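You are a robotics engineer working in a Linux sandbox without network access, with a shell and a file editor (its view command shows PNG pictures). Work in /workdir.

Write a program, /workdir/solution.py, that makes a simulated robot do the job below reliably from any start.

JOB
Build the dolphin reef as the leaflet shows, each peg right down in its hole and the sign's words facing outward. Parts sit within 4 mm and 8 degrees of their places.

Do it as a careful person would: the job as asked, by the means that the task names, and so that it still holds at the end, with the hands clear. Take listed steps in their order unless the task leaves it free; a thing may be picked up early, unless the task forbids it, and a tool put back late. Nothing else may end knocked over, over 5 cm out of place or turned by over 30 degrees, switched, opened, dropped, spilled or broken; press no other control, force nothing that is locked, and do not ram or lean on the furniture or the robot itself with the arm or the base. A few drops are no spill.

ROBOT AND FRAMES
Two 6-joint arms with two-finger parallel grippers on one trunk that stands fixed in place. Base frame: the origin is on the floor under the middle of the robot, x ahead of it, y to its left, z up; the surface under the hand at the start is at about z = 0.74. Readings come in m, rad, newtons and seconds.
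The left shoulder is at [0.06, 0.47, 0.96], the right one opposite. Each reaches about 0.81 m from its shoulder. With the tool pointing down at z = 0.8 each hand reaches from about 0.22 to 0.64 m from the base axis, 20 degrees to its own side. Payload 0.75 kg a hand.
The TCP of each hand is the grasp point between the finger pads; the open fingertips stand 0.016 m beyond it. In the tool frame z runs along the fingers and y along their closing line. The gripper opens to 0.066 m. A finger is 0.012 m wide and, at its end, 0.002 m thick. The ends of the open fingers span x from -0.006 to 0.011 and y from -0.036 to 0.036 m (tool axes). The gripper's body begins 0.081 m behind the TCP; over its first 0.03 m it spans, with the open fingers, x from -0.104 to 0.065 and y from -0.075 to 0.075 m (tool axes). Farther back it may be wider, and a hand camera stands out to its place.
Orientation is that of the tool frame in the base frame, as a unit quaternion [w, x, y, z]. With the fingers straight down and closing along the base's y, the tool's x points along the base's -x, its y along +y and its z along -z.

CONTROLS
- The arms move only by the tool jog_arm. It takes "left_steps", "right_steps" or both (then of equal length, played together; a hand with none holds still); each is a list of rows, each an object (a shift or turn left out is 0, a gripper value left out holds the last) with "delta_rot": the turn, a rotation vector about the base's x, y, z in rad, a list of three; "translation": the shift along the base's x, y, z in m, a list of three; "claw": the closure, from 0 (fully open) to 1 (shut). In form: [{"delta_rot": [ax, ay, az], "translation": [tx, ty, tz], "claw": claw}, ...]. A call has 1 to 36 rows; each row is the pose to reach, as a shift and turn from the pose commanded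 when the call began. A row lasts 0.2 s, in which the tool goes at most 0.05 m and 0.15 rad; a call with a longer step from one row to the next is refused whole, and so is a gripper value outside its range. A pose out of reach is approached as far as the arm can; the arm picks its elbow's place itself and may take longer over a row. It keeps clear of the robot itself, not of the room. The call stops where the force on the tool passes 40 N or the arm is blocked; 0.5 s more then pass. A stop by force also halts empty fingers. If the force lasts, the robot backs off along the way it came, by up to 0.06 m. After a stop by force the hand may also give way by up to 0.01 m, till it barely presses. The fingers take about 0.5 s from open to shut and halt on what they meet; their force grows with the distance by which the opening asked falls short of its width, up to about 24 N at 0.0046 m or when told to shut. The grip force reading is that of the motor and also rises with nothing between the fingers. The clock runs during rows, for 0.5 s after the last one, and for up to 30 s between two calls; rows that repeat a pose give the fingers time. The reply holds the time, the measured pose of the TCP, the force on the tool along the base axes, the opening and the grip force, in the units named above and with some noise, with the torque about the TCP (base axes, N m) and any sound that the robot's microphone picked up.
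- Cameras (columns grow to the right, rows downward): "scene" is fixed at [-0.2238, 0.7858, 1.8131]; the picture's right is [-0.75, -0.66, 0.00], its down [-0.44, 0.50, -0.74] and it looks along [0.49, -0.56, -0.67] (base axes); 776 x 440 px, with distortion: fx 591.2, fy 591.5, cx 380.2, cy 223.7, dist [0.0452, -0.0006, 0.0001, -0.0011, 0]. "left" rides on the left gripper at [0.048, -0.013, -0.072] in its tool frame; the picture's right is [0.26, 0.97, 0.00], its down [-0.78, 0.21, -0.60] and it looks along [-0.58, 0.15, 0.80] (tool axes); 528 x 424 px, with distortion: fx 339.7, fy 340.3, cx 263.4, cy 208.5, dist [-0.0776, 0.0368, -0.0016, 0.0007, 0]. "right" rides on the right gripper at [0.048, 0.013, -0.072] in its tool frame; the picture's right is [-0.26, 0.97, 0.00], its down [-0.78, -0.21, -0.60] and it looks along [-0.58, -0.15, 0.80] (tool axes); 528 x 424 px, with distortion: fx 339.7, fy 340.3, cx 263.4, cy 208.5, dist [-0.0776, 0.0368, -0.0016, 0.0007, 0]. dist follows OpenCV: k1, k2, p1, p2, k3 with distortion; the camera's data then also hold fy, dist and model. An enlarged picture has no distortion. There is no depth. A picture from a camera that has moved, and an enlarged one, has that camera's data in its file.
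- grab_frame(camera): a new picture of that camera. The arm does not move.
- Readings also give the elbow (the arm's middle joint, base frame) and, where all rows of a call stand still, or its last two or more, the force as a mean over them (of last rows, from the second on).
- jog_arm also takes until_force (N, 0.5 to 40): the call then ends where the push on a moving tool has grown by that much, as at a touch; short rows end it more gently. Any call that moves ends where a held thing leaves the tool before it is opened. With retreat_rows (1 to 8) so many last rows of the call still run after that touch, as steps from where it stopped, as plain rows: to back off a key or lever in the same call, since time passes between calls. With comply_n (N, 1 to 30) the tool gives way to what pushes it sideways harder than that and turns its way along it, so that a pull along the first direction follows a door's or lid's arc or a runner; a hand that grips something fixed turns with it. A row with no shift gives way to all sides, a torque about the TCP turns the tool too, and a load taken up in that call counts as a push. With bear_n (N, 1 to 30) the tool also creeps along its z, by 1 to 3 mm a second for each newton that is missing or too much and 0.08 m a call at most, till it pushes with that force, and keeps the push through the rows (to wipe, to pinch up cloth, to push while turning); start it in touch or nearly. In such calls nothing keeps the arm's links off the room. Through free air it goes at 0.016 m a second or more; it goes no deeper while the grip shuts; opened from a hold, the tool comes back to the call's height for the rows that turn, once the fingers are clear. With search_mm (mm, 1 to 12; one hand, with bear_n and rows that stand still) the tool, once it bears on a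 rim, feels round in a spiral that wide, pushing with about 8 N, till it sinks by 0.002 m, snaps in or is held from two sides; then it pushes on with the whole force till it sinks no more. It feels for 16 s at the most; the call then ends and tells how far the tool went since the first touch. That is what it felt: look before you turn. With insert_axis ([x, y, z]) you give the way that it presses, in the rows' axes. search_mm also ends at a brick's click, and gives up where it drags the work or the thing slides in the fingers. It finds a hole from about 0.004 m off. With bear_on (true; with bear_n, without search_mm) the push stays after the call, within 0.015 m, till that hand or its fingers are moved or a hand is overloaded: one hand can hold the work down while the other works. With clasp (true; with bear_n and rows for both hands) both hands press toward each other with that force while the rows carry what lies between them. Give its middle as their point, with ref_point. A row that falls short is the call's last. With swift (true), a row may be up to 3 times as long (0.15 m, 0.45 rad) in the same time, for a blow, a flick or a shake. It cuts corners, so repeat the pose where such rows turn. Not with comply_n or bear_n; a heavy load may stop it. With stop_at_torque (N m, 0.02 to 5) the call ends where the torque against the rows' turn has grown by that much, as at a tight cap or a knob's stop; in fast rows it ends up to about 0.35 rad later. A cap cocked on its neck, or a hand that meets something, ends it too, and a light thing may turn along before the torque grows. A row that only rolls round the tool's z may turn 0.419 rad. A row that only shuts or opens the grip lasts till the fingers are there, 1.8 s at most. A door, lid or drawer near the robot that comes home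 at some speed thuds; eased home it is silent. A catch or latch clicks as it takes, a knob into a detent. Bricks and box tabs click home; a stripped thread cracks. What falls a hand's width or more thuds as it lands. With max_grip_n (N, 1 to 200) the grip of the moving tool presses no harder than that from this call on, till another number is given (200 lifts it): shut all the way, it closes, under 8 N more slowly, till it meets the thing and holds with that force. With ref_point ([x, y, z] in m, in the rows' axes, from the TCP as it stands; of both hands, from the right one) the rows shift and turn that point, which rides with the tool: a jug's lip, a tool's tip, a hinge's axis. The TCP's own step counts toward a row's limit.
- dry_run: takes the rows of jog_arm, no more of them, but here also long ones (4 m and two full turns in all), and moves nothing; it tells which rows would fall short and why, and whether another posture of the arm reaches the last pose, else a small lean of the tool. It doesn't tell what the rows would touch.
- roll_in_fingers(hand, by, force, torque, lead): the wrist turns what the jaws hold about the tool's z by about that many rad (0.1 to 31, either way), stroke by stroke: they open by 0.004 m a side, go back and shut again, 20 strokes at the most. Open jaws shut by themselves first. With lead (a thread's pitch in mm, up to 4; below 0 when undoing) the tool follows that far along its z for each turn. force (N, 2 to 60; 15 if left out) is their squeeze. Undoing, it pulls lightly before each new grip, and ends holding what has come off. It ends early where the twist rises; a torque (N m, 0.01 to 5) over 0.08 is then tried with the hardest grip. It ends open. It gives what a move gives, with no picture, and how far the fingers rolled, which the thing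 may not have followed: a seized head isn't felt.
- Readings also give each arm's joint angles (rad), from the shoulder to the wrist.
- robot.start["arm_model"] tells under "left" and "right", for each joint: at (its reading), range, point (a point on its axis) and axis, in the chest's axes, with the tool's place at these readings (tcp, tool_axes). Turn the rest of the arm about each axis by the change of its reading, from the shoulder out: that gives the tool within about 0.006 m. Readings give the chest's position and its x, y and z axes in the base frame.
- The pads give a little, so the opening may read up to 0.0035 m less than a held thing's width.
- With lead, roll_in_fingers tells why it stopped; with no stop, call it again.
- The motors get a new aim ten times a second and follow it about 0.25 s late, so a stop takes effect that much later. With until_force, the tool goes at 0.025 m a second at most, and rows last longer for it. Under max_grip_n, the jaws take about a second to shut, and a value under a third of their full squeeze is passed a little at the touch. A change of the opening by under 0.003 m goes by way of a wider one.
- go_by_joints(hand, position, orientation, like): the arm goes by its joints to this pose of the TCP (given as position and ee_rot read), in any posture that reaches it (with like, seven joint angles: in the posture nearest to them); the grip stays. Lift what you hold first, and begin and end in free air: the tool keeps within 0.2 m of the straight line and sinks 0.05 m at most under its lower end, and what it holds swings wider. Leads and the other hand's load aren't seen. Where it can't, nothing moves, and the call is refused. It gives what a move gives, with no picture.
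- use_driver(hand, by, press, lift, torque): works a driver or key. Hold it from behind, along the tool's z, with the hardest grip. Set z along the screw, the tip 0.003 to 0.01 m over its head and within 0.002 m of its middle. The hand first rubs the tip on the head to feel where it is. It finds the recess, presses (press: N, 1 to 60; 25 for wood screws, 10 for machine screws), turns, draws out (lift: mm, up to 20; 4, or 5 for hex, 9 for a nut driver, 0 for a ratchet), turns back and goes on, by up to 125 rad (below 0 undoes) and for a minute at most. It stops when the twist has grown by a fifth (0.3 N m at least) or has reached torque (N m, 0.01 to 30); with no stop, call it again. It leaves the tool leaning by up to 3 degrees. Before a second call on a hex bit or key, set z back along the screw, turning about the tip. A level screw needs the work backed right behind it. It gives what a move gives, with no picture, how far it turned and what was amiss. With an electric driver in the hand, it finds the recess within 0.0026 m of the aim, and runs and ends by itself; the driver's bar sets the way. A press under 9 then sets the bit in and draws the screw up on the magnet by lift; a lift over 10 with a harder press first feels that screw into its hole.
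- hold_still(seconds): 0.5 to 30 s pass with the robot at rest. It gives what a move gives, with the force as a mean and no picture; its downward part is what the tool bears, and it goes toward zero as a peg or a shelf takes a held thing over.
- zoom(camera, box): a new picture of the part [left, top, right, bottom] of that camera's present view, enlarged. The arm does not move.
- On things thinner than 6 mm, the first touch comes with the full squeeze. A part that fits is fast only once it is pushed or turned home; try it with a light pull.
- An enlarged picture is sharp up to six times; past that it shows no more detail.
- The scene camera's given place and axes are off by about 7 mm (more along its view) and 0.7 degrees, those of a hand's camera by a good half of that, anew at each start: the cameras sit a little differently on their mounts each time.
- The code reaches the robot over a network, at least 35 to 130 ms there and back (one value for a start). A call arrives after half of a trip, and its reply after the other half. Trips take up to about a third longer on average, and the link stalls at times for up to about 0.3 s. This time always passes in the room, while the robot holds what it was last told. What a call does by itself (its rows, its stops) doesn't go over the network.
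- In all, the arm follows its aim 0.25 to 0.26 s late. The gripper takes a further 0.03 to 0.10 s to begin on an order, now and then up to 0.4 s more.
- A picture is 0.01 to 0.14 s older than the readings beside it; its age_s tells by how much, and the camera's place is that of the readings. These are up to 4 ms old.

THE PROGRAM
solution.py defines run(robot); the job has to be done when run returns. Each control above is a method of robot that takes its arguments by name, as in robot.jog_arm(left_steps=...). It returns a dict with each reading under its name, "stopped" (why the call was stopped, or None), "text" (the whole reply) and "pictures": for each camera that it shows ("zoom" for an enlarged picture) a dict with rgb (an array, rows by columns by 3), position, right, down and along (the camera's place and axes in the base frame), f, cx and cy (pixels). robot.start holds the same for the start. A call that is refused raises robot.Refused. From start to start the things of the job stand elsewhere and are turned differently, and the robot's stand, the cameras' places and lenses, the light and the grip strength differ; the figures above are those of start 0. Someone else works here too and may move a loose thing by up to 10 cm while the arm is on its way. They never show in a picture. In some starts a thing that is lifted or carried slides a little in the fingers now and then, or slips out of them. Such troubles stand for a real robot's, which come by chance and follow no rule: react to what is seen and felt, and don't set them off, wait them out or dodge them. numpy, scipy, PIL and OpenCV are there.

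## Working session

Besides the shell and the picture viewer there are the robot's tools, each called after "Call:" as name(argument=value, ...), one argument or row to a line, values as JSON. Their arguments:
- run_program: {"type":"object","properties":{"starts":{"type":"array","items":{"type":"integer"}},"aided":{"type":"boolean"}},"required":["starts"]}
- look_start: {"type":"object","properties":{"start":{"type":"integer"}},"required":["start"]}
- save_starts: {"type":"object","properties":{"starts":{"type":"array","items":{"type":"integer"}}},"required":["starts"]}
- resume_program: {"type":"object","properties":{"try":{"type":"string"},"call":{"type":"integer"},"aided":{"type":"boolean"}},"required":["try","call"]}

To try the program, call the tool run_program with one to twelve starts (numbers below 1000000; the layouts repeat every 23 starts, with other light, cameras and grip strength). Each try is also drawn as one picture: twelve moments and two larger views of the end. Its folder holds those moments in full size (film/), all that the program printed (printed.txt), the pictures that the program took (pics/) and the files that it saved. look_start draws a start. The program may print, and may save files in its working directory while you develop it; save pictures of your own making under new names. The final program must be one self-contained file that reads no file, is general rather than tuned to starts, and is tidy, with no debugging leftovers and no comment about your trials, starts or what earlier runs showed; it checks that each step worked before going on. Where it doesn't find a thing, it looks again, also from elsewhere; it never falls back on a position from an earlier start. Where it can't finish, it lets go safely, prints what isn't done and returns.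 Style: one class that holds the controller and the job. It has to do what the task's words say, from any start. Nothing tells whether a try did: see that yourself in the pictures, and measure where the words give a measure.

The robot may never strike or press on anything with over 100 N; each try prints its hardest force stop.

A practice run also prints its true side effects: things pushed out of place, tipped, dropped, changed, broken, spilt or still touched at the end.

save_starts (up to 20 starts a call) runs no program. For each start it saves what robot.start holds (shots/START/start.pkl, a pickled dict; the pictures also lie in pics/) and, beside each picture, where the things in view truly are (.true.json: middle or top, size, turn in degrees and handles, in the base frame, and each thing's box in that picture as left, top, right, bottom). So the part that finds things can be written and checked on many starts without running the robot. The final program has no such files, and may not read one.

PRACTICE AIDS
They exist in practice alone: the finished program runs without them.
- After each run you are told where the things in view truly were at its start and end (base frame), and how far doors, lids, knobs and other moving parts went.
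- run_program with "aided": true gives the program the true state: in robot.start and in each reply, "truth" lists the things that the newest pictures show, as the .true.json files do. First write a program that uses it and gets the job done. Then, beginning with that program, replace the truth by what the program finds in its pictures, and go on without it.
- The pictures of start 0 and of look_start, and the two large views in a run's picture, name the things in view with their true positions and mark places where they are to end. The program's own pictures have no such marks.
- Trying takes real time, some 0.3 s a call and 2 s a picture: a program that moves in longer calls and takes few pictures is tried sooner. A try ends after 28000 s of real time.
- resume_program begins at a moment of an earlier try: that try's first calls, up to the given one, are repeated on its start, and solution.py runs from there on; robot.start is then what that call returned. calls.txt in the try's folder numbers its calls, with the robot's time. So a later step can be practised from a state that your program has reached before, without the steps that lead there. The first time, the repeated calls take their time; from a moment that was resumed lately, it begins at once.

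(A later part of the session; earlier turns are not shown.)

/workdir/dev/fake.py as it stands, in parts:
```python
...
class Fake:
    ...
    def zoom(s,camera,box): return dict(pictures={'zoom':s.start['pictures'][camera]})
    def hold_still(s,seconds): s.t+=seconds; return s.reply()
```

View /workdir/tmp/s305.png

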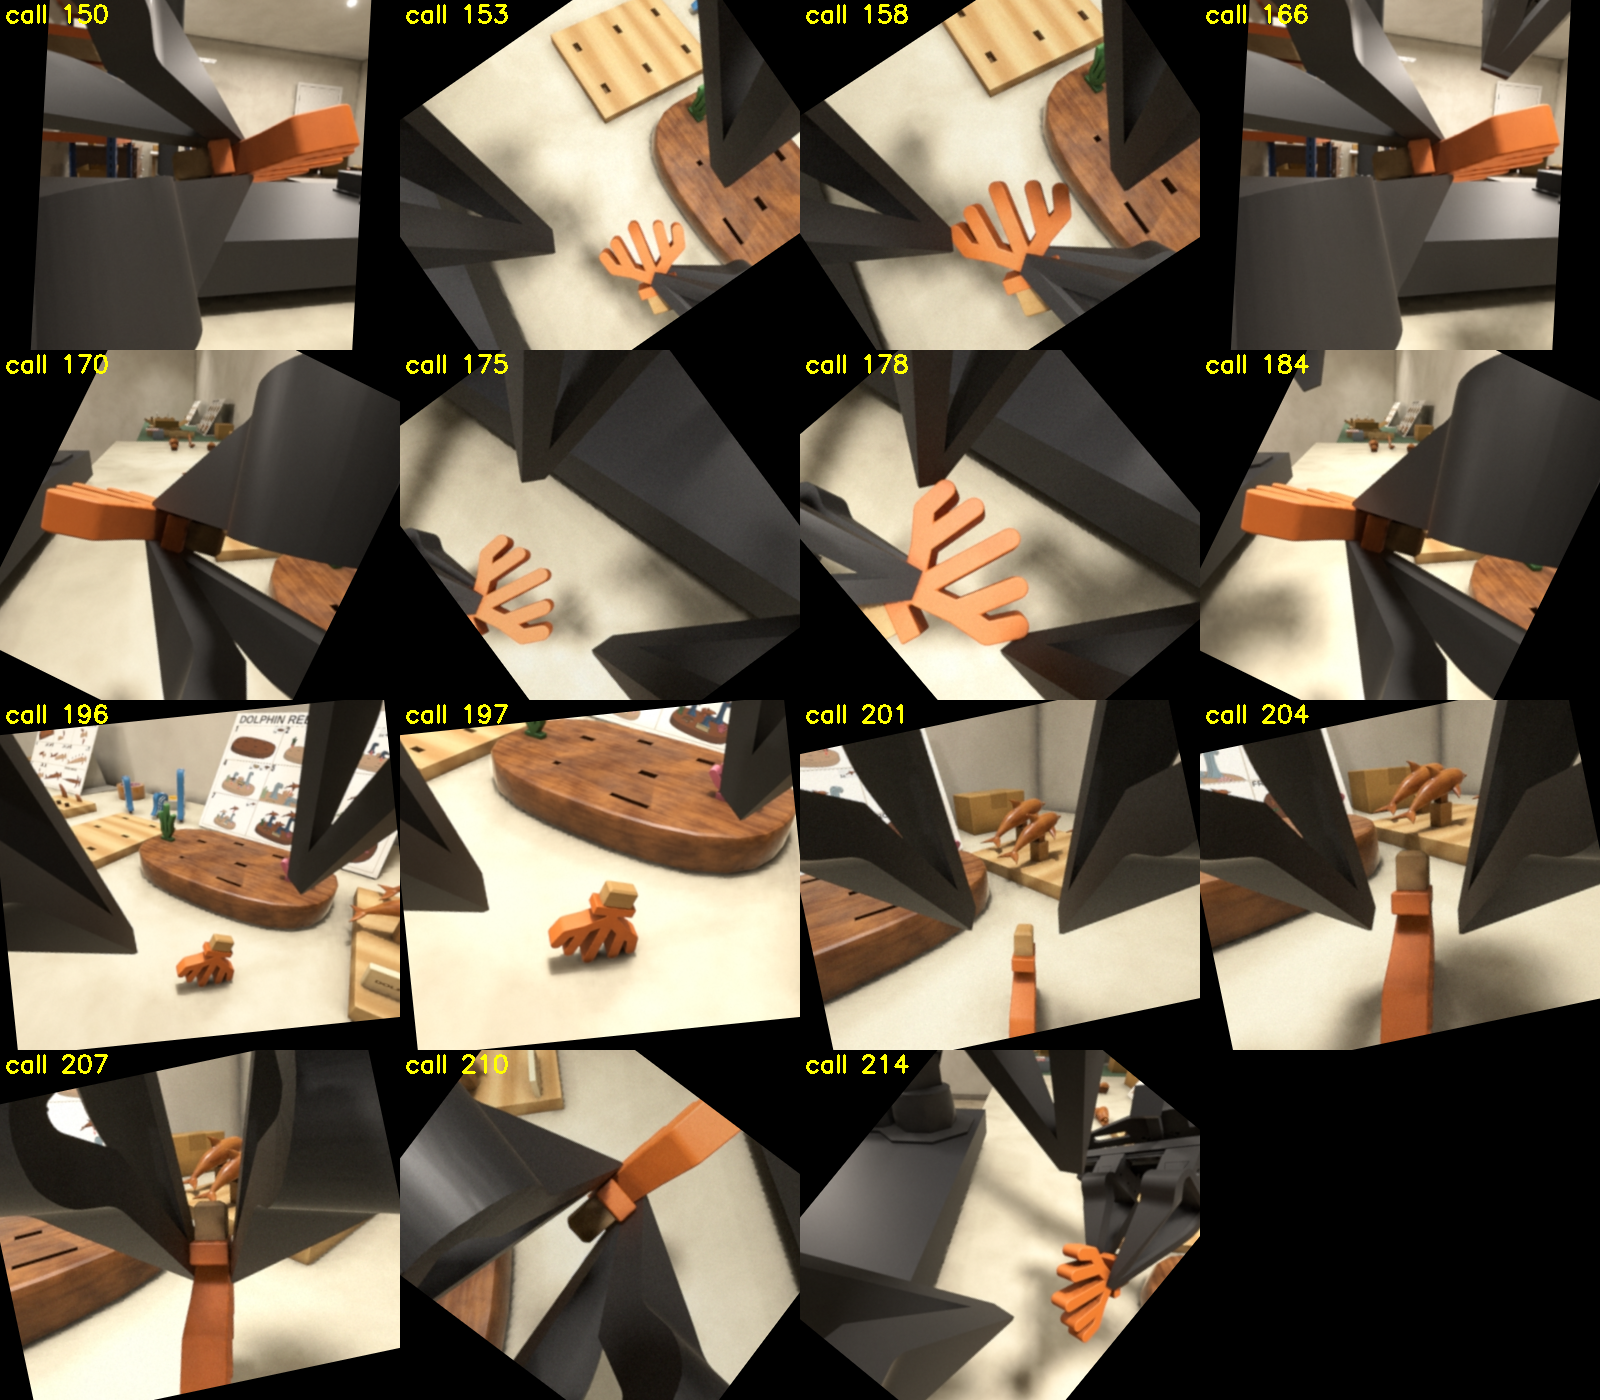

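View /workdir/tmp/s321.png

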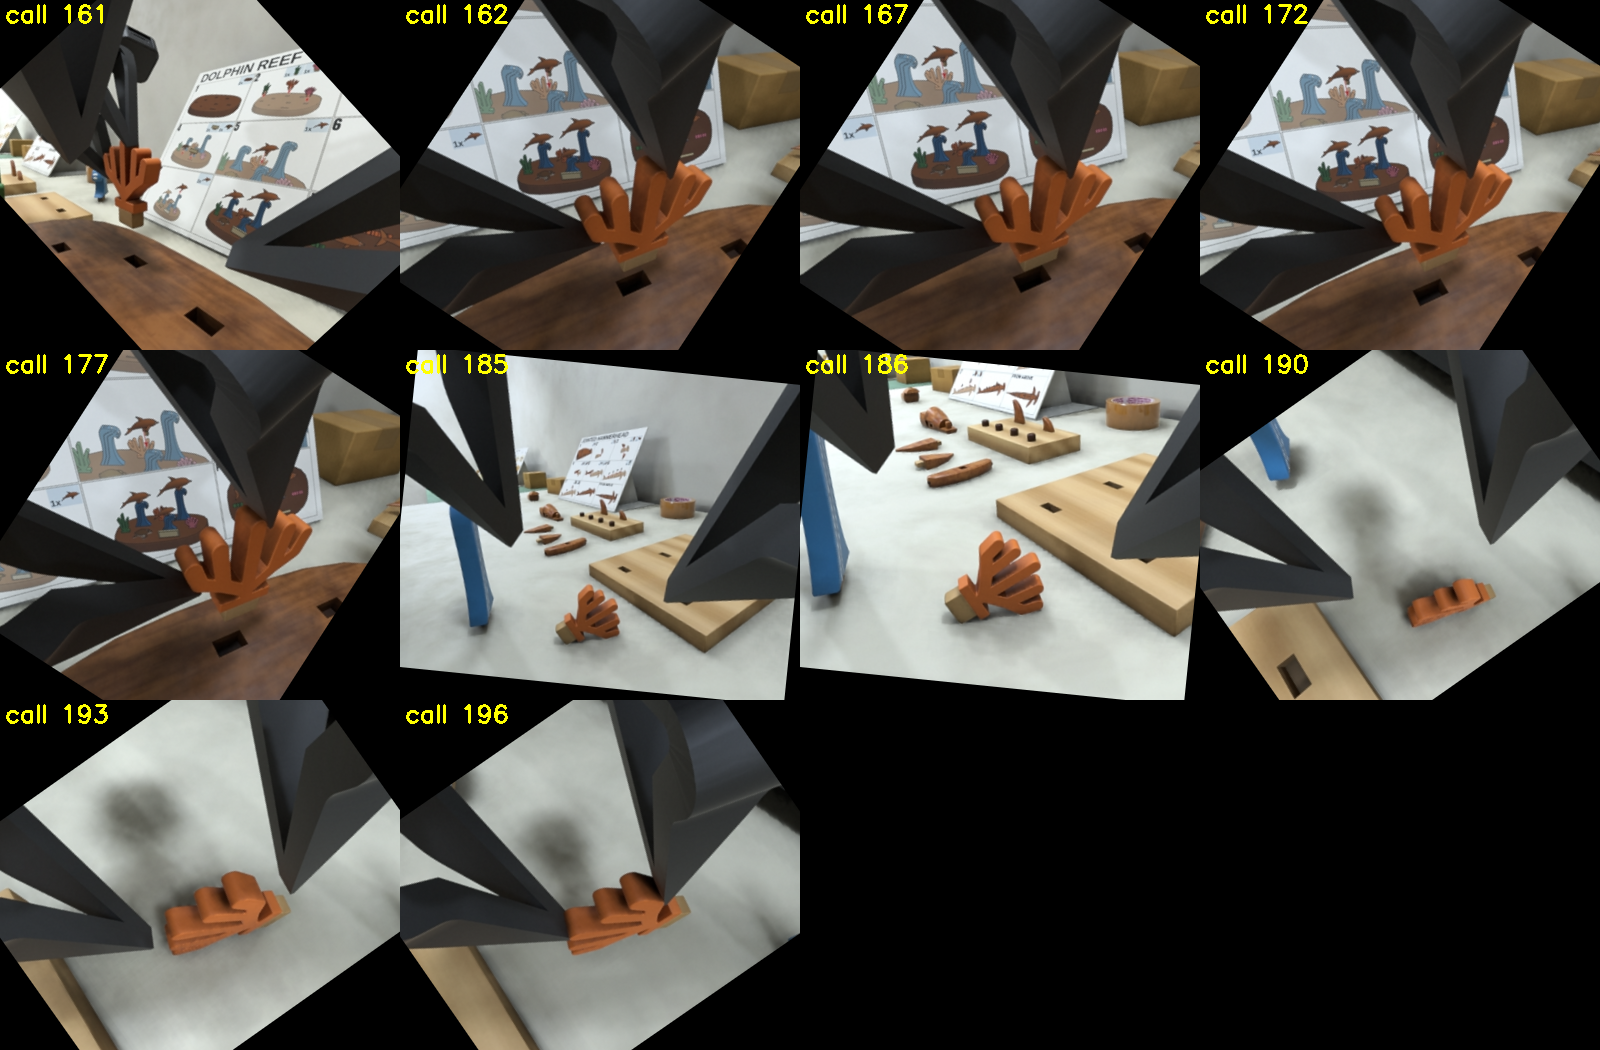

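View /workdir/tmp/s311.png

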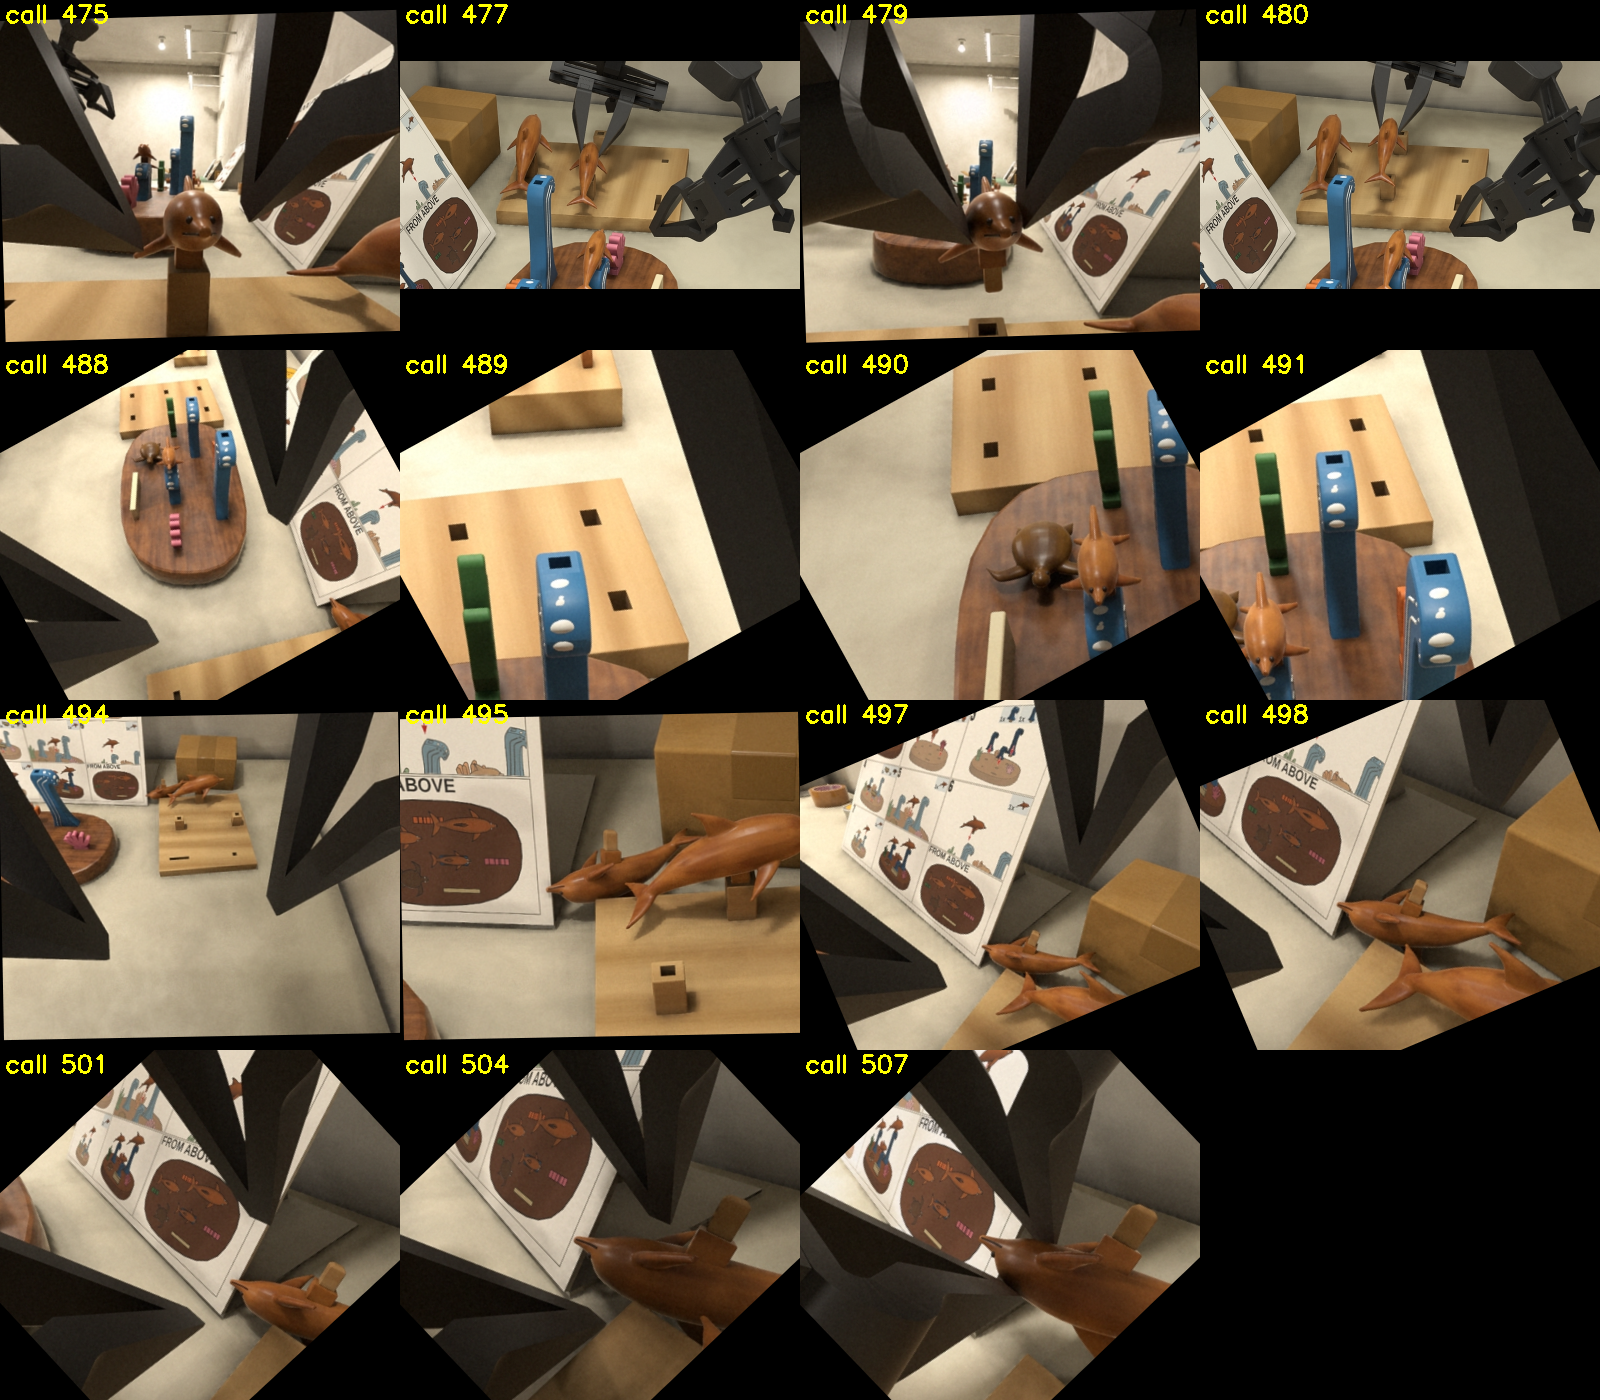

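```bash
cd /workdir && cp solution.py tmp/solution_final_033.py && cat > solution.py <<'EOF'
def run(robot):
    print(robot.start["text"])
    robot.grab_frame(camera="scene")
    robot.zoom(camera="scene", box=[100, 40, 500, 300])
    robot.grab_frame(camera="right")
    print(robot.hold_still(seconds=1.0)["text"])
EOF
cat dev/r268.py; ls src; grep -n "def " src/*.py | head -200
```

```text
def main(b):
    for h in HANDS: b.take_up_command(h)
    b.riders={}
    for n,(x,y,z,a) in {'base':(.548,-.058,.782,-90),'coral board':(.534,.257,.76,-88),'dolphin board':(.462,-.392,.76,-118)}.items():
        b.put(n,None,pose(rz(a*DEG),(x,y,z)),(2,2,0.05),(0.02,0.02,1))
    for p in list(LEAFLET)[:9]: b.put(p,*hole_of(LEAFLET,p),0.3,0.5); b.done.append(p)
    b.put('large dolphin',*hole_of(DRYING,'large dolphin'),0.5,1); b.bench=b.place('base')
    b.prepare=lambda:None; b.build()
_run=run
def run(robot):
    st=robot.hold_still(seconds=1.5); st['pictures']={c:robot.grab_frame(camera=c)['pictures'][c] for c in ('scene',*HANDS)}
    robot.start=st; _run(robot)
a_geom.py
b_kit.py
c_vision.py
d_arms.py
e_belief.py
f_motion.py
g_plan.py
h_find.py
i_job.py
z_run.py
src/a_geom.py:26:def turn(axis, angle):
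src/a_geom.py:39:def rot(vector):
src/a_geom.py:43:def rotvec(R):
src/a_geom.py:47:def norm(v):
src/a_geom.py:51:def unit(v):
src/a_geom.py:56:def pose(R, p=(0, 0, 0)):
src/a_geom.py:62:def shift(x, y, z):
src/a_geom.py:66:def inv(T):
src/a_geom.py:71:def apply(T, points):
src/a_geom.py:78:def from_twist(twist):
src/a_geom.py:83:def to_twist(T):
src/a_geom.py:87:def adjoint(T):
src/a_geom.py:96:def pose_steps(start, goal, stride, swing):
src/a_geom.py:103:def ease(count):
src/a_geom.py:111:def make_solid(pieces, marks=()):
src/a_geom.py:145:def ray_depths(solid, eye, rays, grow=0.0):
src/a_geom.py:162:def outline(solid, eye, spacing):
src/a_geom.py:182:def block(x, y, z, bevel=0.0):
src/a_geom.py:192:def rectangle(x, y, z, length, width):
src/a_geom.py:196:def slab(points, inward, half, bevel):
src/a_geom.py:202:def peg(length, width):
src/a_geom.py:206:def loft(sections, chord, corners=14):
src/a_geom.py:217:def both_sides(pieces):
src/a_geom.py:221:def wave_shape(height, back, front, stripe, bevel, socket):
src/a_geom.py:242:def plant_shape(paint, foot, bevel, branches):
src/a_geom.py:253:def dolphin_shape(scale, offset, collar, body, fin, flipper, fluke, chords):
src/a_geom.py:262:def turtle_shape(collar, shell, head, flipper, leg, chords):
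src/a_geom.py:269:def sign_shape(bevel):
src/a_geom.py:273:def base_shape(rim, bevel, play, holes):
src/a_geom.py:283:def board_shape(holes, posts=()):
src/a_geom.py:289:def finger_shape(side):
src/a_geom.py:291:    def rings(*levels):
src/a_geom.py:298:def distance_field(solid):
src/a_geom.py:311:def distances(field, points):
src/a_geom.py:320:def spread_points(points, count):
src/a_geom.py:329:def rest_turns(solid, field):
src/a_geom.py:340:def resting(solid, R, spot):
src/c_vision.py:14:def table_white(rgb):
src/c_vision.py:22:def make_view(camera, picture, white):
src/c_vision.py:29:def project(view, points):
src/c_vision.py:34:def blurred(view, step):
src/c_vision.py:40:def likeness(colours, paint):
src/c_vision.py:53:def edge_likeness(inside, outside, paint):
src/c_vision.py:66:def find_edges(view, pixels, normals, paints, step, count=9):
src/c_vision.py:88:def edge_maps(view, paint, step):
src/c_vision.py:105:def shift_scores(view, pixels, normals, paints, step, count):
src/c_vision.py:117:def pixel_gradients(view, T, points, normals):
src/c_vision.py:125:def match_edges(offsets, strength, expected, width):
src/c_vision.py:132:def camera_pose(picture):
src/c_vision.py:137:def in_sight(screens, eye, points, skip=None):
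src/c_vision.py:151:def rough_matches(traces, cov, random):
src/c_vision.py:180:def edge_update(traces, cov, change, step):
src/d_arms.py:17:def read_pose(reply, hand):
src/d_arms.py:21:def arm_links(hand, q):
src/d_arms.py:34:def tool_pose(hand, q):
src/d_arms.py:38:def joint_twists(hand, q):
src/d_arms.py:44:def read_joints(reply, hand):
src/d_arms.py:51:def solve_arm(hand, T):
src/d_arms.py:64:def joint_room(q):
src/d_arms.py:69:def posture_cost(q):
src/d_arms.py:75:def joint_loads(hand, q):
src/d_arms.py:86:def friction_lead(hand, q, way):
src/d_arms.py:94:def hand_balls(hand):
src/d_arms.py:109:def gripper_balls(hand, T, opening):
src/d_arms.py:114:def arm_balls(hand, q):
src/d_arms.py:124:def ball_gaps(centres, radii, others, other_radii):
src/d_arms.py:137:def pinches(part):
src/d_arms.py:139:    def flat(thickness, faces, rims):
src/d_arms.py:171:def grip_openings(field, tools, widths):
src/d_arms.py:181:def make_grips(part, field):
src/d_arms.py:202:def askew(grips, field, slew):
src/d_arms.py:210:def swept_balls(hand, grips):
src/d_arms.py:218:def tightness(gaps, least):
src/d_arms.py:259:def hole_of(table, part):
src/e_belief.py:14:    def __init__(self, robot):
src/e_belief.py:45:    def put(self, name, parent, local, mm, degrees):
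src/e_belief.py:51:    def loosen(self, name, mm, degrees, axes=np.eye(4)):
src/e_belief.py:56:    def place(self, name):
src/e_belief.py:64:    def sensitivity(self, name):
src/e_belief.py:78:    def relative(self, name, frame):
src/e_belief.py:83:    def attach(self, name, parent):
src/e_belief.py:89:    def belief(self):
src/e_belief.py:92:    def believe(self, belief, change=None):
src/e_belief.py:99:    def bending(self, hand, q):
src/e_belief.py:103:    def true_pose(self, hand, q):
src/e_belief.py:107:    def joints_for(self, hand, T):
src/e_belief.py:113:    def read(self, reply):
src/e_belief.py:126:    def things(self):
src/e_belief.py:129:    def held(self, hand):
src/e_belief.py:132:    def middle(self, name):
src/e_belief.py:135:    def loose_parts(self):
src/e_belief.py:138:    def zone_places(self):
src/e_belief.py:148:    def balls(self, hand, q=None, opening=None):
src/e_belief.py:157:    def look(self, camera, at=None, size=None):
src/e_belief.py:173:    def screens(self, camera):
src/e_belief.py:180:    def trace(self, view, name, screens, spacing=5):
src/e_belief.py:201:    def traces(self, views, names, spacing=5):
src/e_belief.py:206:    def fit(self, views, names, least=POOR_FIT):
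src/e_belief.py:224:    def refine(self, views, names, prior, change, step):
src/f_motion.py:4:    def free_room(self, points, radii, ignore=()):
src/f_motion.py:17:    def clearance(self, hand, q, opening=None, ignore=(), alone=False):
src/f_motion.py:26:    def route(self, hand, goal):
src/f_motion.py:60:    def send(self, hand, aims, opening=None):
src/f_motion.py:77:    def follow(self, hand, path, relax=True):
src/f_motion.py:88:    def travel(self, hand, goal):
src/f_motion.py:103:    def glide(self, hand, goal, stride=0.012, relax=True):
src/f_motion.py:108:    def set_opening(self, hand, opening):
src/f_motion.py:111:    def take_up_command(self, hand):
src/g_plan.py:4:    def seat(self, part):
src/g_plan.py:11:    def grip_costs(self, hand, part, T, grips):
src/g_plan.py:23:    def meeting_costs(self, hand, part, meetings, grips):
src/g_plan.py:35:    def plan_onward(self, hand, part, grips, handovers):
src/g_plan.py:62:    def pick_variants(self, part):
src/g_plan.py:75:    def plan_pick(self, part):
src/g_plan.py:90:    def blocker(self, part):
src/g_plan.py:102:    def plan_nudge(self, hand, part):
src/g_plan.py:136:    def plan_next(self, hand, part):
src/g_plan.py:146:    def present_grip(self, hand):
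src/g_plan.py:151:    def plan_laying(self, hand):
src/g_plan.py:165:    def viewpoint(self, hand, points, skip=None, distance=0.2, dislike=lambda sight: 0):
src/h_find.py:4:    def forget(self, name):
src/h_find.py:15:    def support(self, point):
src/h_find.py:22:    def watch(self, camera, part=None, at=None, size=None):
src/h_find.py:30:    def blobs(self, view, name):
src/h_find.py:51:    def guesses(self, view, name, spot, turns):
src/h_find.py:58:        def centred(R, pixel):
src/h_find.py:72:    def try_guess(self, view, name, T, on=None):
src/h_find.py:97:    def kin(self, name):
src/h_find.py:102:    def identify(self, view, names, spot, least):
src/h_find.py:125:    def agreement(self, view, name, whole=True):
src/h_find.py:135:    def missing(self):
src/h_find.py:138:    def wanted(self):
src/h_find.py:142:    def review(self, view, part=None):
src/h_find.py:148:    def scan(self, camera):
src/h_find.py:165:    def survey(self):
src/h_find.py:173:    def free_hand(self, spot):
src/h_find.py:178:    def scan_over(self, spot):
src/h_find.py:186:    def search(self, *needed):
src/h_find.py:206:    def read_sign(self, view):
src/h_find.py:224:    def locate(self, view, part):
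src/h_find.py:238:    def inspect(self, part):
src/i_job.py:4:    def home_in(self, hand, goal, stride=0.008):
src/i_job.py:11:    def confirm(self, hand, part, expected):
src/i_job.py:22:    def grasp(self, hand, part, grip):
src/i_job.py:40:    def let_go(self, hand):
src/i_job.py:49:    def track(self, hand, views, mm, degrees):
src/i_job.py:74:    def check_hold(self, hand, mm, degrees):
src/i_job.py:77:    def carry(self, hand, T):
src/i_job.py:80:    def nudge(self, part):
src/i_job.py:92:    def hangs_on(self, part, on, local, before, views):
src/i_job.py:106:    def lift(self, hand, part, grip):
src/i_job.py:121:    def pick(self, part, careful):
src/i_job.py:131:    def make_room(self, part):
src/i_job.py:138:    def hand_over(self, giver, part, meeting, grip):
src/i_job.py:146:    def lay_down(self, hand):
src/i_job.py:155:    def empty_hands(self, keep=None):
src/i_job.py:162:    def peg_error(self, part):
src/i_job.py:166:    def move_peg(self, hand, part, height, stride, relax=True):
src/i_job.py:170:    def post_observer(self, hand, part, across):
src/i_job.py:181:    def peg_views(self, hand, part):
src/i_job.py:191:    def watch_peg(self, hand, part):
src/i_job.py:205:    def line_up(self, hand, part, offset):
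src/i_job.py:228:    def push_home(self, hand, part):
src/i_job.py:242:    def insert(self, hand, part, seat):
src/i_job.py:262:    def is_seated(self, part, gap=1.3 * MM):
src/i_job.py:268:    def open_wide(self, hand):
src/i_job.py:274:    def install(self, part, careful):
src/i_job.py:293:    def recover(self, keep):
src/i_job.py:309:    def attempt(self, step, *arguments):
src/i_job.py:318:    def prepare(self):
src/i_job.py:326:    def take_stock(self):
src/i_job.py:332:    def next_part(self, part, careful):
src/i_job.py:343:    def look_over(self, hand, parts):
src/i_job.py:357:    def check_reef(self):
src/i_job.py:367:    def withdraw(self):
src/i_job.py:371:    def build(self):
src/z_run.py:3:def run(robot):
```

Call:
resume_program(
  try="033_start321",
  call=163,
)

```text
start 321: the program ran to its end; ended at 324 s after 4 calls; force stops 1, the hardest at 40 N; side effects: reef coral orange is still touched; picture: runs/034_start321/film.png
truly, at the start (base frame, m): orange coral middle [0.463, 0.364, 0.779], turned -91.0 degrees; pink coral middle [0.462, 0.264, 0.774], turned -91.0 degrees; green seaweed middle [0.716, 0.282, 0.781], turned -89.0 degrees; tall wave middle [0.279, 0.397, 0.809], turned 71.0 degrees; medium wave middle [0.383, 0.096, 0.792], turned -119.0 degrees; short wave middle [0.735, 0.351, 0.775], turned -129.0 degrees; pegged turtle middle [0.351, -0.131, 0.759], turned 106.0 degrees; title sign middle [0.501, -0.328, 0.766], turned -76.0 degrees; large leaping dolphin middle [0.683, -0.332, 0.804], turned -76.0 degrees; medium leaping dolphin middle [0.588, -0.304, 0.802], turned -76.0 degrees; small leaping dolphin middle [0.62, -0.43, 0.798], turned -76.0 degrees; reef base middle [0.548, -0.008, 0.761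], turned -90.0 degrees; drying board middle [0.547, 0.313, 0.75], turned -91.0 degrees
truly, at the end (base frame, m): orange coral middle [0.611, 0.006, 0.831], turned 90.0 degrees; pink coral middle [0.537, -0.122, 0.796], turned 90.0 degrees; green seaweed middle [0.541, 0.125, 0.81], turned -90.0 degrees; tall wave middle [0.279, 0.397, 0.809], turned 71.0 degrees; medium wave middle [0.383, 0.096, 0.792], turned -119.0 degrees; short wave middle [0.735, 0.351, 0.775], turned -129.0 degrees; pegged turtle middle [0.351, -0.131, 0.759], turned 106.0 degrees; title sign middle [0.501, -0.328, 0.766], turned -76.0 degrees; large leaping dolphin middle [0.683, -0.332, 0.804], turned -76.0 degrees; medium leaping dolphin middle [0.588, -0.304, 0.802], turned -76.0 degrees; reef base middle [0.548, -0.008, 0.761], turned -90.0 degrees; leaflet middle [0.827, 0.006, 0.873], turned -92.0 degrees; drying board middle [0.598, -0.363, 0.764], turned -76.0 degrees; drying board middle [0.547, 0.313, 0.75], turned -91.0 degrees; small taped parcel middle [0.839, -0.375, 0.785], turned -94.0 degrees; sealed wax tin middle [0.844, 0.365, 0.756], turned -42.0 degrees
time_s: 321.7
left_position: [0.6105, 0.0195, 0.8525]
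left_ee_rot: [0.117, -0.027, 0.929, -0.35]
left_force: [26.6, -15.7, -3.1]
left_wrist_torque: [0.24, 0.26, -0.15]
left_opening: 0.0386
left_finger_force: 20.3
left_joint angles: [0.569, 1.157, 0.0, 0.51, 0.555, 0.911, 0.407]
left_elbow: [0.312, 0.309, 1.0259]
right_position: [0.57, -0.0931, 0.8633]
right_ee_rot: [0.237, -0.234, 0.847, 0.415]
right_force: [-4.5, -1.9, -0.3]
right_wrist_torque: [0.04, -0.01, -0.1]
right_opening: 0.0656
right_finger_force: 0.1
right_joint angles: [0.428, 0.805, 0.0, 1.304, 1.278, 0.754, -0.991]
right_elbow: [0.2941, -0.3631, 1.125]
left joints allow a turn about the tool's z of: [3.491, -2.618]
chest position: [0.0, -0.0, 0.9598]
chest axes: [[1.0, 0.0, 0.0], [0.0, 1.0, 0.0], [0.0, 0.0, 1.0]]
stops so far: 1, the hardest at 40 N
stopped in row 7 (left hand): the force on the tool passed its limit at 40 N (the readings are from after the stop); the commanded pose is now the measured one
time_s: 323.7
left_position: [0.6109, 0.0185, 0.8613]
left_ee_rot: [0.119, -0.025, 0.927, -0.354]
left_force: [-15.4, 9.3, -1.2]
left_mean force: [-17.39, 10.27, -2.48]
left_wrist_torque: [-0.27, -0.23, 0.18]
left_opening: 0.0386
left_finger_force: 19.9
left_joint angles: [0.569, 1.148, 0.0, 0.501, 0.557, 0.92, 0.41]
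left_elbow: [0.311, 0.3101, 1.0291]
right_position: [0.5701, -0.0931, 0.8633]
right_ee_rot: [0.236, -0.234, 0.847, 0.415]
right_force: [-3.8, -1.9, -0.1]
right_mean force: [-3.46, -1.21, -0.39]
right_wrist_torque: [0.08, -0.06, -0.13]
right_opening: 0.0656
right_finger_force: 0.0
right_joint angles: [0.428, 0.805, 0.0, 1.302, 1.276, 0.754, -0.99]
right_elbow: [0.2941, -0.3631, 1.125]
chest position: [0.0, -0.0, 0.9598]
chest axes: [[1.0, 0.0, 0.0], [0.0, 1.0, 0.0], [0.0, 0.0, 1.0]]
stops so far: 1, the hardest at 40 N
```

```bash
cd /workdir && cp tmp/solution_final_033.py solution.py && md5sum solution.py && ls runs/034_start321/pics && sed -n 1,135p src/d_arms.py && sed -n 1,62p src/g_plan.py
```

```text
27e2230f1862c601ab86049d447e250b  solution.py
195_scene.json
195_scene.png
196_zoom.json
196_zoom.png
197_right.json
197_right.png


# ---------------------------------------------------------------- the arms

HANDS = ("left", "right")
OTHER = {"left": "right", "right": "left"}
SIDE = {"left": -1.0, "right": 1.0}
SHOULDERS = {hand: np.array([0.06, -0.47 * SIDE[hand], 0.96]) for hand in HANDS}
UPPER_ARM, FOREARM, HAND_LENGTH, CRANK = 0.30585, 0.3, 0.1997, 0.196
JOINTS_LOW = np.array([-1.2, -0.9, 0.42, -2.9, 0.2, -2.98])
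JOINTS_HIGH = np.array([1.7, 1.2, 2.7, 2.9, 2.12, 2.98])
REST = {"left": np.array([0.0, -0.3, 1.7, 0, 1.5, 0]), "right": np.array([0.25, -0.3, 1.7, 0, 1.5, 0])}
WIDE_OPEN = 66 * MM
FINGERTIP = np.array([4.5, 0, 15]) * MM


def read_pose(reply, hand):
    return pose(Rotation.from_quat(np.roll(reply[f"{hand}_ee_rot"], -1)).as_matrix(), reply[f"{hand}_position"])


def arm_links(hand, q):
    """The places of shoulder, elbow and wrist, the joints' axes and the tool's pose at joint angles q."""
    s, q = SIDE[hand], np.moveaxis(q, -1, 0)
    waist = rz(s * q[0])
    forearm = waist @ ry(q[1] + q[2]) @ rz(s * q[3])
    tool = forearm @ ry(q[4]) @ rz(s * q[5])
    elbow = SHOULDERS[hand] + UPPER_ARM * (waist @ ry(q[1] + CRANK))[..., 2]
    wrist = elbow + FOREARM * forearm[..., 2]
    axes = [s * waist[..., 2], waist[..., 1], waist[..., 1], s * forearm[..., 2], forearm[..., 1], s * tool[..., 2]]
    places = np.broadcast_arrays(SHOULDERS[hand], SHOULDERS[hand], elbow, wrist, wrist, wrist)
    return np.stack(places, -2), np.stack(axes, -2), pose(tool, wrist + HAND_LENGTH * tool[..., 2])


def tool_pose(hand, q):
    return arm_links(hand, q)[2]


def joint_twists(hand, q):
    """How each joint moves the tool, as twists in the tool's frame."""
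    places, axes, T = arm_links(hand, q)
    return adjoint(inv(T)) @ np.hstack([np.cross(places, axes), axes]).T


def read_joints(reply, hand):
    """The joint angles, made finer than their encoders' steps by the reading of the tool's pose."""
    q = np.delete(reply[f"{hand}_joint angles"], 2)
    J, miss = joint_twists(hand, q), to_twist(inv(tool_pose(hand, q)) @ read_pose(reply, hand))
    return q + J.T @ np.linalg.solve(J @ J.T + np.diag(np.repeat([0.2, 3.5], 3) ** 2), miss)


def solve_arm(hand, T):
    """The joint angles for tool poses, elbow up; not a number where a pose is too far."""
    s, wrist = SIDE[hand], T[..., :3, 3] - HAND_LENGTH * T[..., :3, 2] - SHOULDERS[hand]
    cosine = (np.square(wrist).sum(-1) - UPPER_ARM ** 2 - FOREARM ** 2) / (2 * UPPER_ARM * FOREARM)
    bend = np.arccos(np.where(np.abs(cosine) <= 1, cosine, np.nan))
    bearing = np.arctan2(wrist[..., 1], wrist[..., 0])
    lean = np.arctan2(norm(wrist[..., :2]), wrist[..., 2])
    lean = lean - np.arctan2(FOREARM * np.sin(bend), UPPER_ARM + FOREARM * cosine)
    M = np.swapaxes(rz(bearing) @ ry(lean + bend), -1, -2) @ T[..., :3, :3]
    return np.stack([s * bearing, lean - CRANK, bend + CRANK, s * np.arctan2(M[..., 1, 2], M[..., 0, 2]),
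                     np.arccos(np.clip(M[..., 2, 2], -1, 1)), s * np.arctan2(M[..., 2, 1], -M[..., 2, 0])], -1)


def joint_room(q):
    """How far joint angles are from their nearest limit; below 0 where they cannot be taken."""
    return np.nan_to_num(np.minimum(q - JOINTS_LOW, JOINTS_HIGH - q).min(-1), nan=-1)


def posture_cost(q):
    """Grows near the joints' limits, with a stretched elbow and with a straight or twisted wrist."""
    near = np.exp(-np.maximum(0, np.minimum(q - JOINTS_LOW, JOINTS_HIGH - q)) / (0.1, 0.06, 0.2, 0.2, 0.15, 0.12))
    return np.where(joint_room(q) > 0, 3 * near.sum(-1) + 0.15 * q[..., 3] ** 2, np.inf)


def joint_loads(hand, q):
    """The torques of the arm's own weight."""
    places, axes, T = arm_links(hand, q)
    shoulder, elbow, wrist = (places[..., k, :] for k in (0, 2, 3))
    loads = np.zeros(np.shape(q))
    for newtons, centre, joints in ((7.8, 0.3 * shoulder + 0.7 * elbow, 2), (7.4, 0.4 * elbow + 0.6 * wrist, 3),
                                    (7.4, wrist + 0.09 * T[..., :3, 2], 6)):
        loads[..., :joints] += (np.cross(centre[..., None, :] - places, -newtons * UP) * axes).sum(-1)[..., :joints]
    return loads


def friction_lead(hand, q, way):
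    """How far the command must lie beyond q for the joints to get there from that way (-1 to 1)."""
    loads = joint_loads(hand, q)
    friction = (3, 9.5, 6.5, 2, 3, 3) + np.abs(loads) * (0, 1.45, 0, 0, 0, 0)
    return (way * friction - (0, 3.3, 6.5, 0, 0, 0) - loads * (0, 2.9, 0, 15, 9, 0)) / 1000


@functools.lru_cache(None)
def hand_balls(hand):
    """Balls (x, y, z, radius) that cover the shut gripper, and which way each goes as it opens."""
    balls = []
    for z in (15, 12, 7, 0, -9, -20, -33, -50, -68):
        back = min(16 - z, 66)
        radius = min(0.9 + 0.17 * back, 12)
        for x in np.linspace(radius - 0.5 - 0.37 * back, 9.5 + 0.2 * back + 7 * (z < -45) - radius, 3):
            balls += [(x, side * (0.1 * back + radius), z, radius, side) for side in (-1, 1)]
    balls += [(x, y, -97, 22, 0) for x in (-4, 13) for y in (-60, -30, 0, 30, 60)]
    balls += [(0, -22, -142, 36, 0), (0, 22, -142, 36, 0), (0, 0, -190, 42, 0), (-50, 0, -138, 32, 0),
              (-86, -8, -116, 29, 0), (-86, 8, -116, 29, 0), (56, 15 * SIDE[hand], -82, 15, 0)]
    balls = np.array(balls)
    return balls[:, :3] * MM, balls[:, 3] * MM, np.outer(balls[:, 4], (0, 0.5, 0))


def gripper_balls(hand, T, opening):
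    centres, radii, parting = hand_balls(hand)
    return apply(T, centres + np.asarray(opening)[..., None, None] * parting), radii


def arm_balls(hand, q):
    """Balls that cover the upper arm and the forearm."""
    places = arm_links(hand, q)[0]
    shoulder, elbow, wrist = (places[..., k:k + 1, :] for k in (0, 2, 3))
    knee = shoulder + 0.3 * (rz(SIDE[hand] * q[..., 0]) @ ry(q[..., 1]))[..., None, :, 2]
    shares = np.linspace(0, 1, 7)[:, None]
    centres = np.concatenate([shoulder + shares[1:] * (knee - shoulder), elbow + shares[:-1] * (wrist - elbow)], -2)
    return centres, np.full(12, 0.05)


def ball_gaps(centres, radii, others, other_radii):
    """The least gap between sets of balls and one other set."""
    squares = np.square(centres).sum(-1)[..., None] + np.square(others).sum(-1) - 2 * centres @ others.T
    return (np.sqrt(np.abs(squares)) - radii[:, None] - other_radii).min((-1, -2))


# ---------------------------------------------------------------- grips

# The tool's pose in the part's frame before the fingers shut and after, the part's width there, and the opening.
GRIP = np.dtype([("pose", float, (4, 4)), ("hold", float, (4, 4)), ("width", float), ("opening", float),
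                 ("cost", float)])


    # ------------------------------------------------------------ planning

    def seat(self, part):
        """The pose in which a part is right down in its hole; a plant may stand either way round."""
        on, local = hole_of(LEAFLET, part)
        T = self.place(on) @ local
        backwards = part in PLANTS and part in self.local and self.place(part)[:3, 0] @ T[:3, 0] < 0
        return T @ pose(rz(np.pi * backwards))

    def grip_costs(self, hand, part, T, grips):
        """How awkward each grip is for taking or leaving the part at a pose; infinite where it cannot be done."""
        tools = T @ grips.pose
        q = self.joints_for(hand, np.array([tools, shift(0, 0, 0.035) @ tools, tools @ shift(0, 0, -0.02),
                                            tools @ shift(0, 0, -STANDOFF)]))
        costs = np.where((np.abs(q - q[0]).max((0, 2)) < 0.9) & (grips.opening > 0), posture_cost(q).max(0), np.inf)
        able = np.isfinite(costs)
        if able.any():
            gaps = self.clearance(hand, q[:, able], grips.opening[able], (part,), alone=True).min(0)
            costs[able] += tightness(gaps, 0 if self.held(hand) else 2 * MM)
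        return costs

    def meeting_costs(self, hand, part, meetings, grips):
        """How awkward each grip is with the part at each of some poses in the air."""
        tools = meetings[:, None] @ grips.pose
        q = self.joints_for(hand, tools)
        costs = posture_cost(q)
        able = costs < 3
        behind, (centres, radii, _) = self.joints_for(hand, tools[able] @ shift(0, 0, -STANDOFF)), hand_balls(hand)
        gaps = self.free_room(apply(tools[able], centres[-17::2]), radii[-17::2], (part,))
        smooth = np.abs(behind - q[able]).max(1) < 0.7
        costs[able] = np.maximum(costs[able], posture_cost(behind)) + tightness(gaps * smooth, 0.02)
        return np.where(able, costs, np.inf)

    def plan_onward(self, hand, part, grips, handovers):
        """For each grip, the best way to the part's hole: its cost, where to carry the part, and the next grip."""
        seats = self.seat(part) @ pose(rz(np.pi * np.arange(1 + (part in PLANTS))))
        costs = np.array([self.grip_costs(hand, part, T, grips) for T in seats]) + grips.cost + grips.pose[:, 2, 0]
        plans = [(column.min(), seats[column.argmin()], None) for column in costs.T]
        if not handovers:
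            return plans
        later = np.array([plan[0] for plan in self.plan_onward(OTHER[hand], part, self.grips[part], handovers - 1)])
        ranked = np.argsort(later)[:np.isfinite(later).sum()]
        if not len(ranked):
            return plans
        tried = np.r_[ranked[:90], self.random.permutation(ranked[90:])[:90]]
        takes, later = self.grips[part][tried], later[tried] + HANDOVER_COST
        heights = self.random.uniform(0.9, 1.06, 250)
        meetings = shift(0.33, 0, heights) @ pose(Rotation.random(len(heights), self.random).as_matrix())
        meetings = meetings @ shift(*-self.solids[part].centre)
        giving = self.meeting_costs(hand, part, meetings, grips) + 6 * (heights[:, None] - 0.9) + 0.2 * grips.cost
        taking = self.meeting_costs(OTHER[hand], part, meetings, takes) + later
        takers = swept_balls(OTHER[hand], takes)
        for k in np.flatnonzero(costs.min(0) > later.min()):
            gaps = ball_gaps(*takers, *swept_balls(hand, grips[k]))
            totals = giving[:, k, None] + taking + tightness(gaps, 4 * MM)
            meeting, take = np.unravel_index(totals.argmin(), totals.shape)
            if totals.min() < plans[k][0]:
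                plans[k] = totals.min(), meetings[meeting], takes[take]
        return plans

    def pick_variants(self, part):
```

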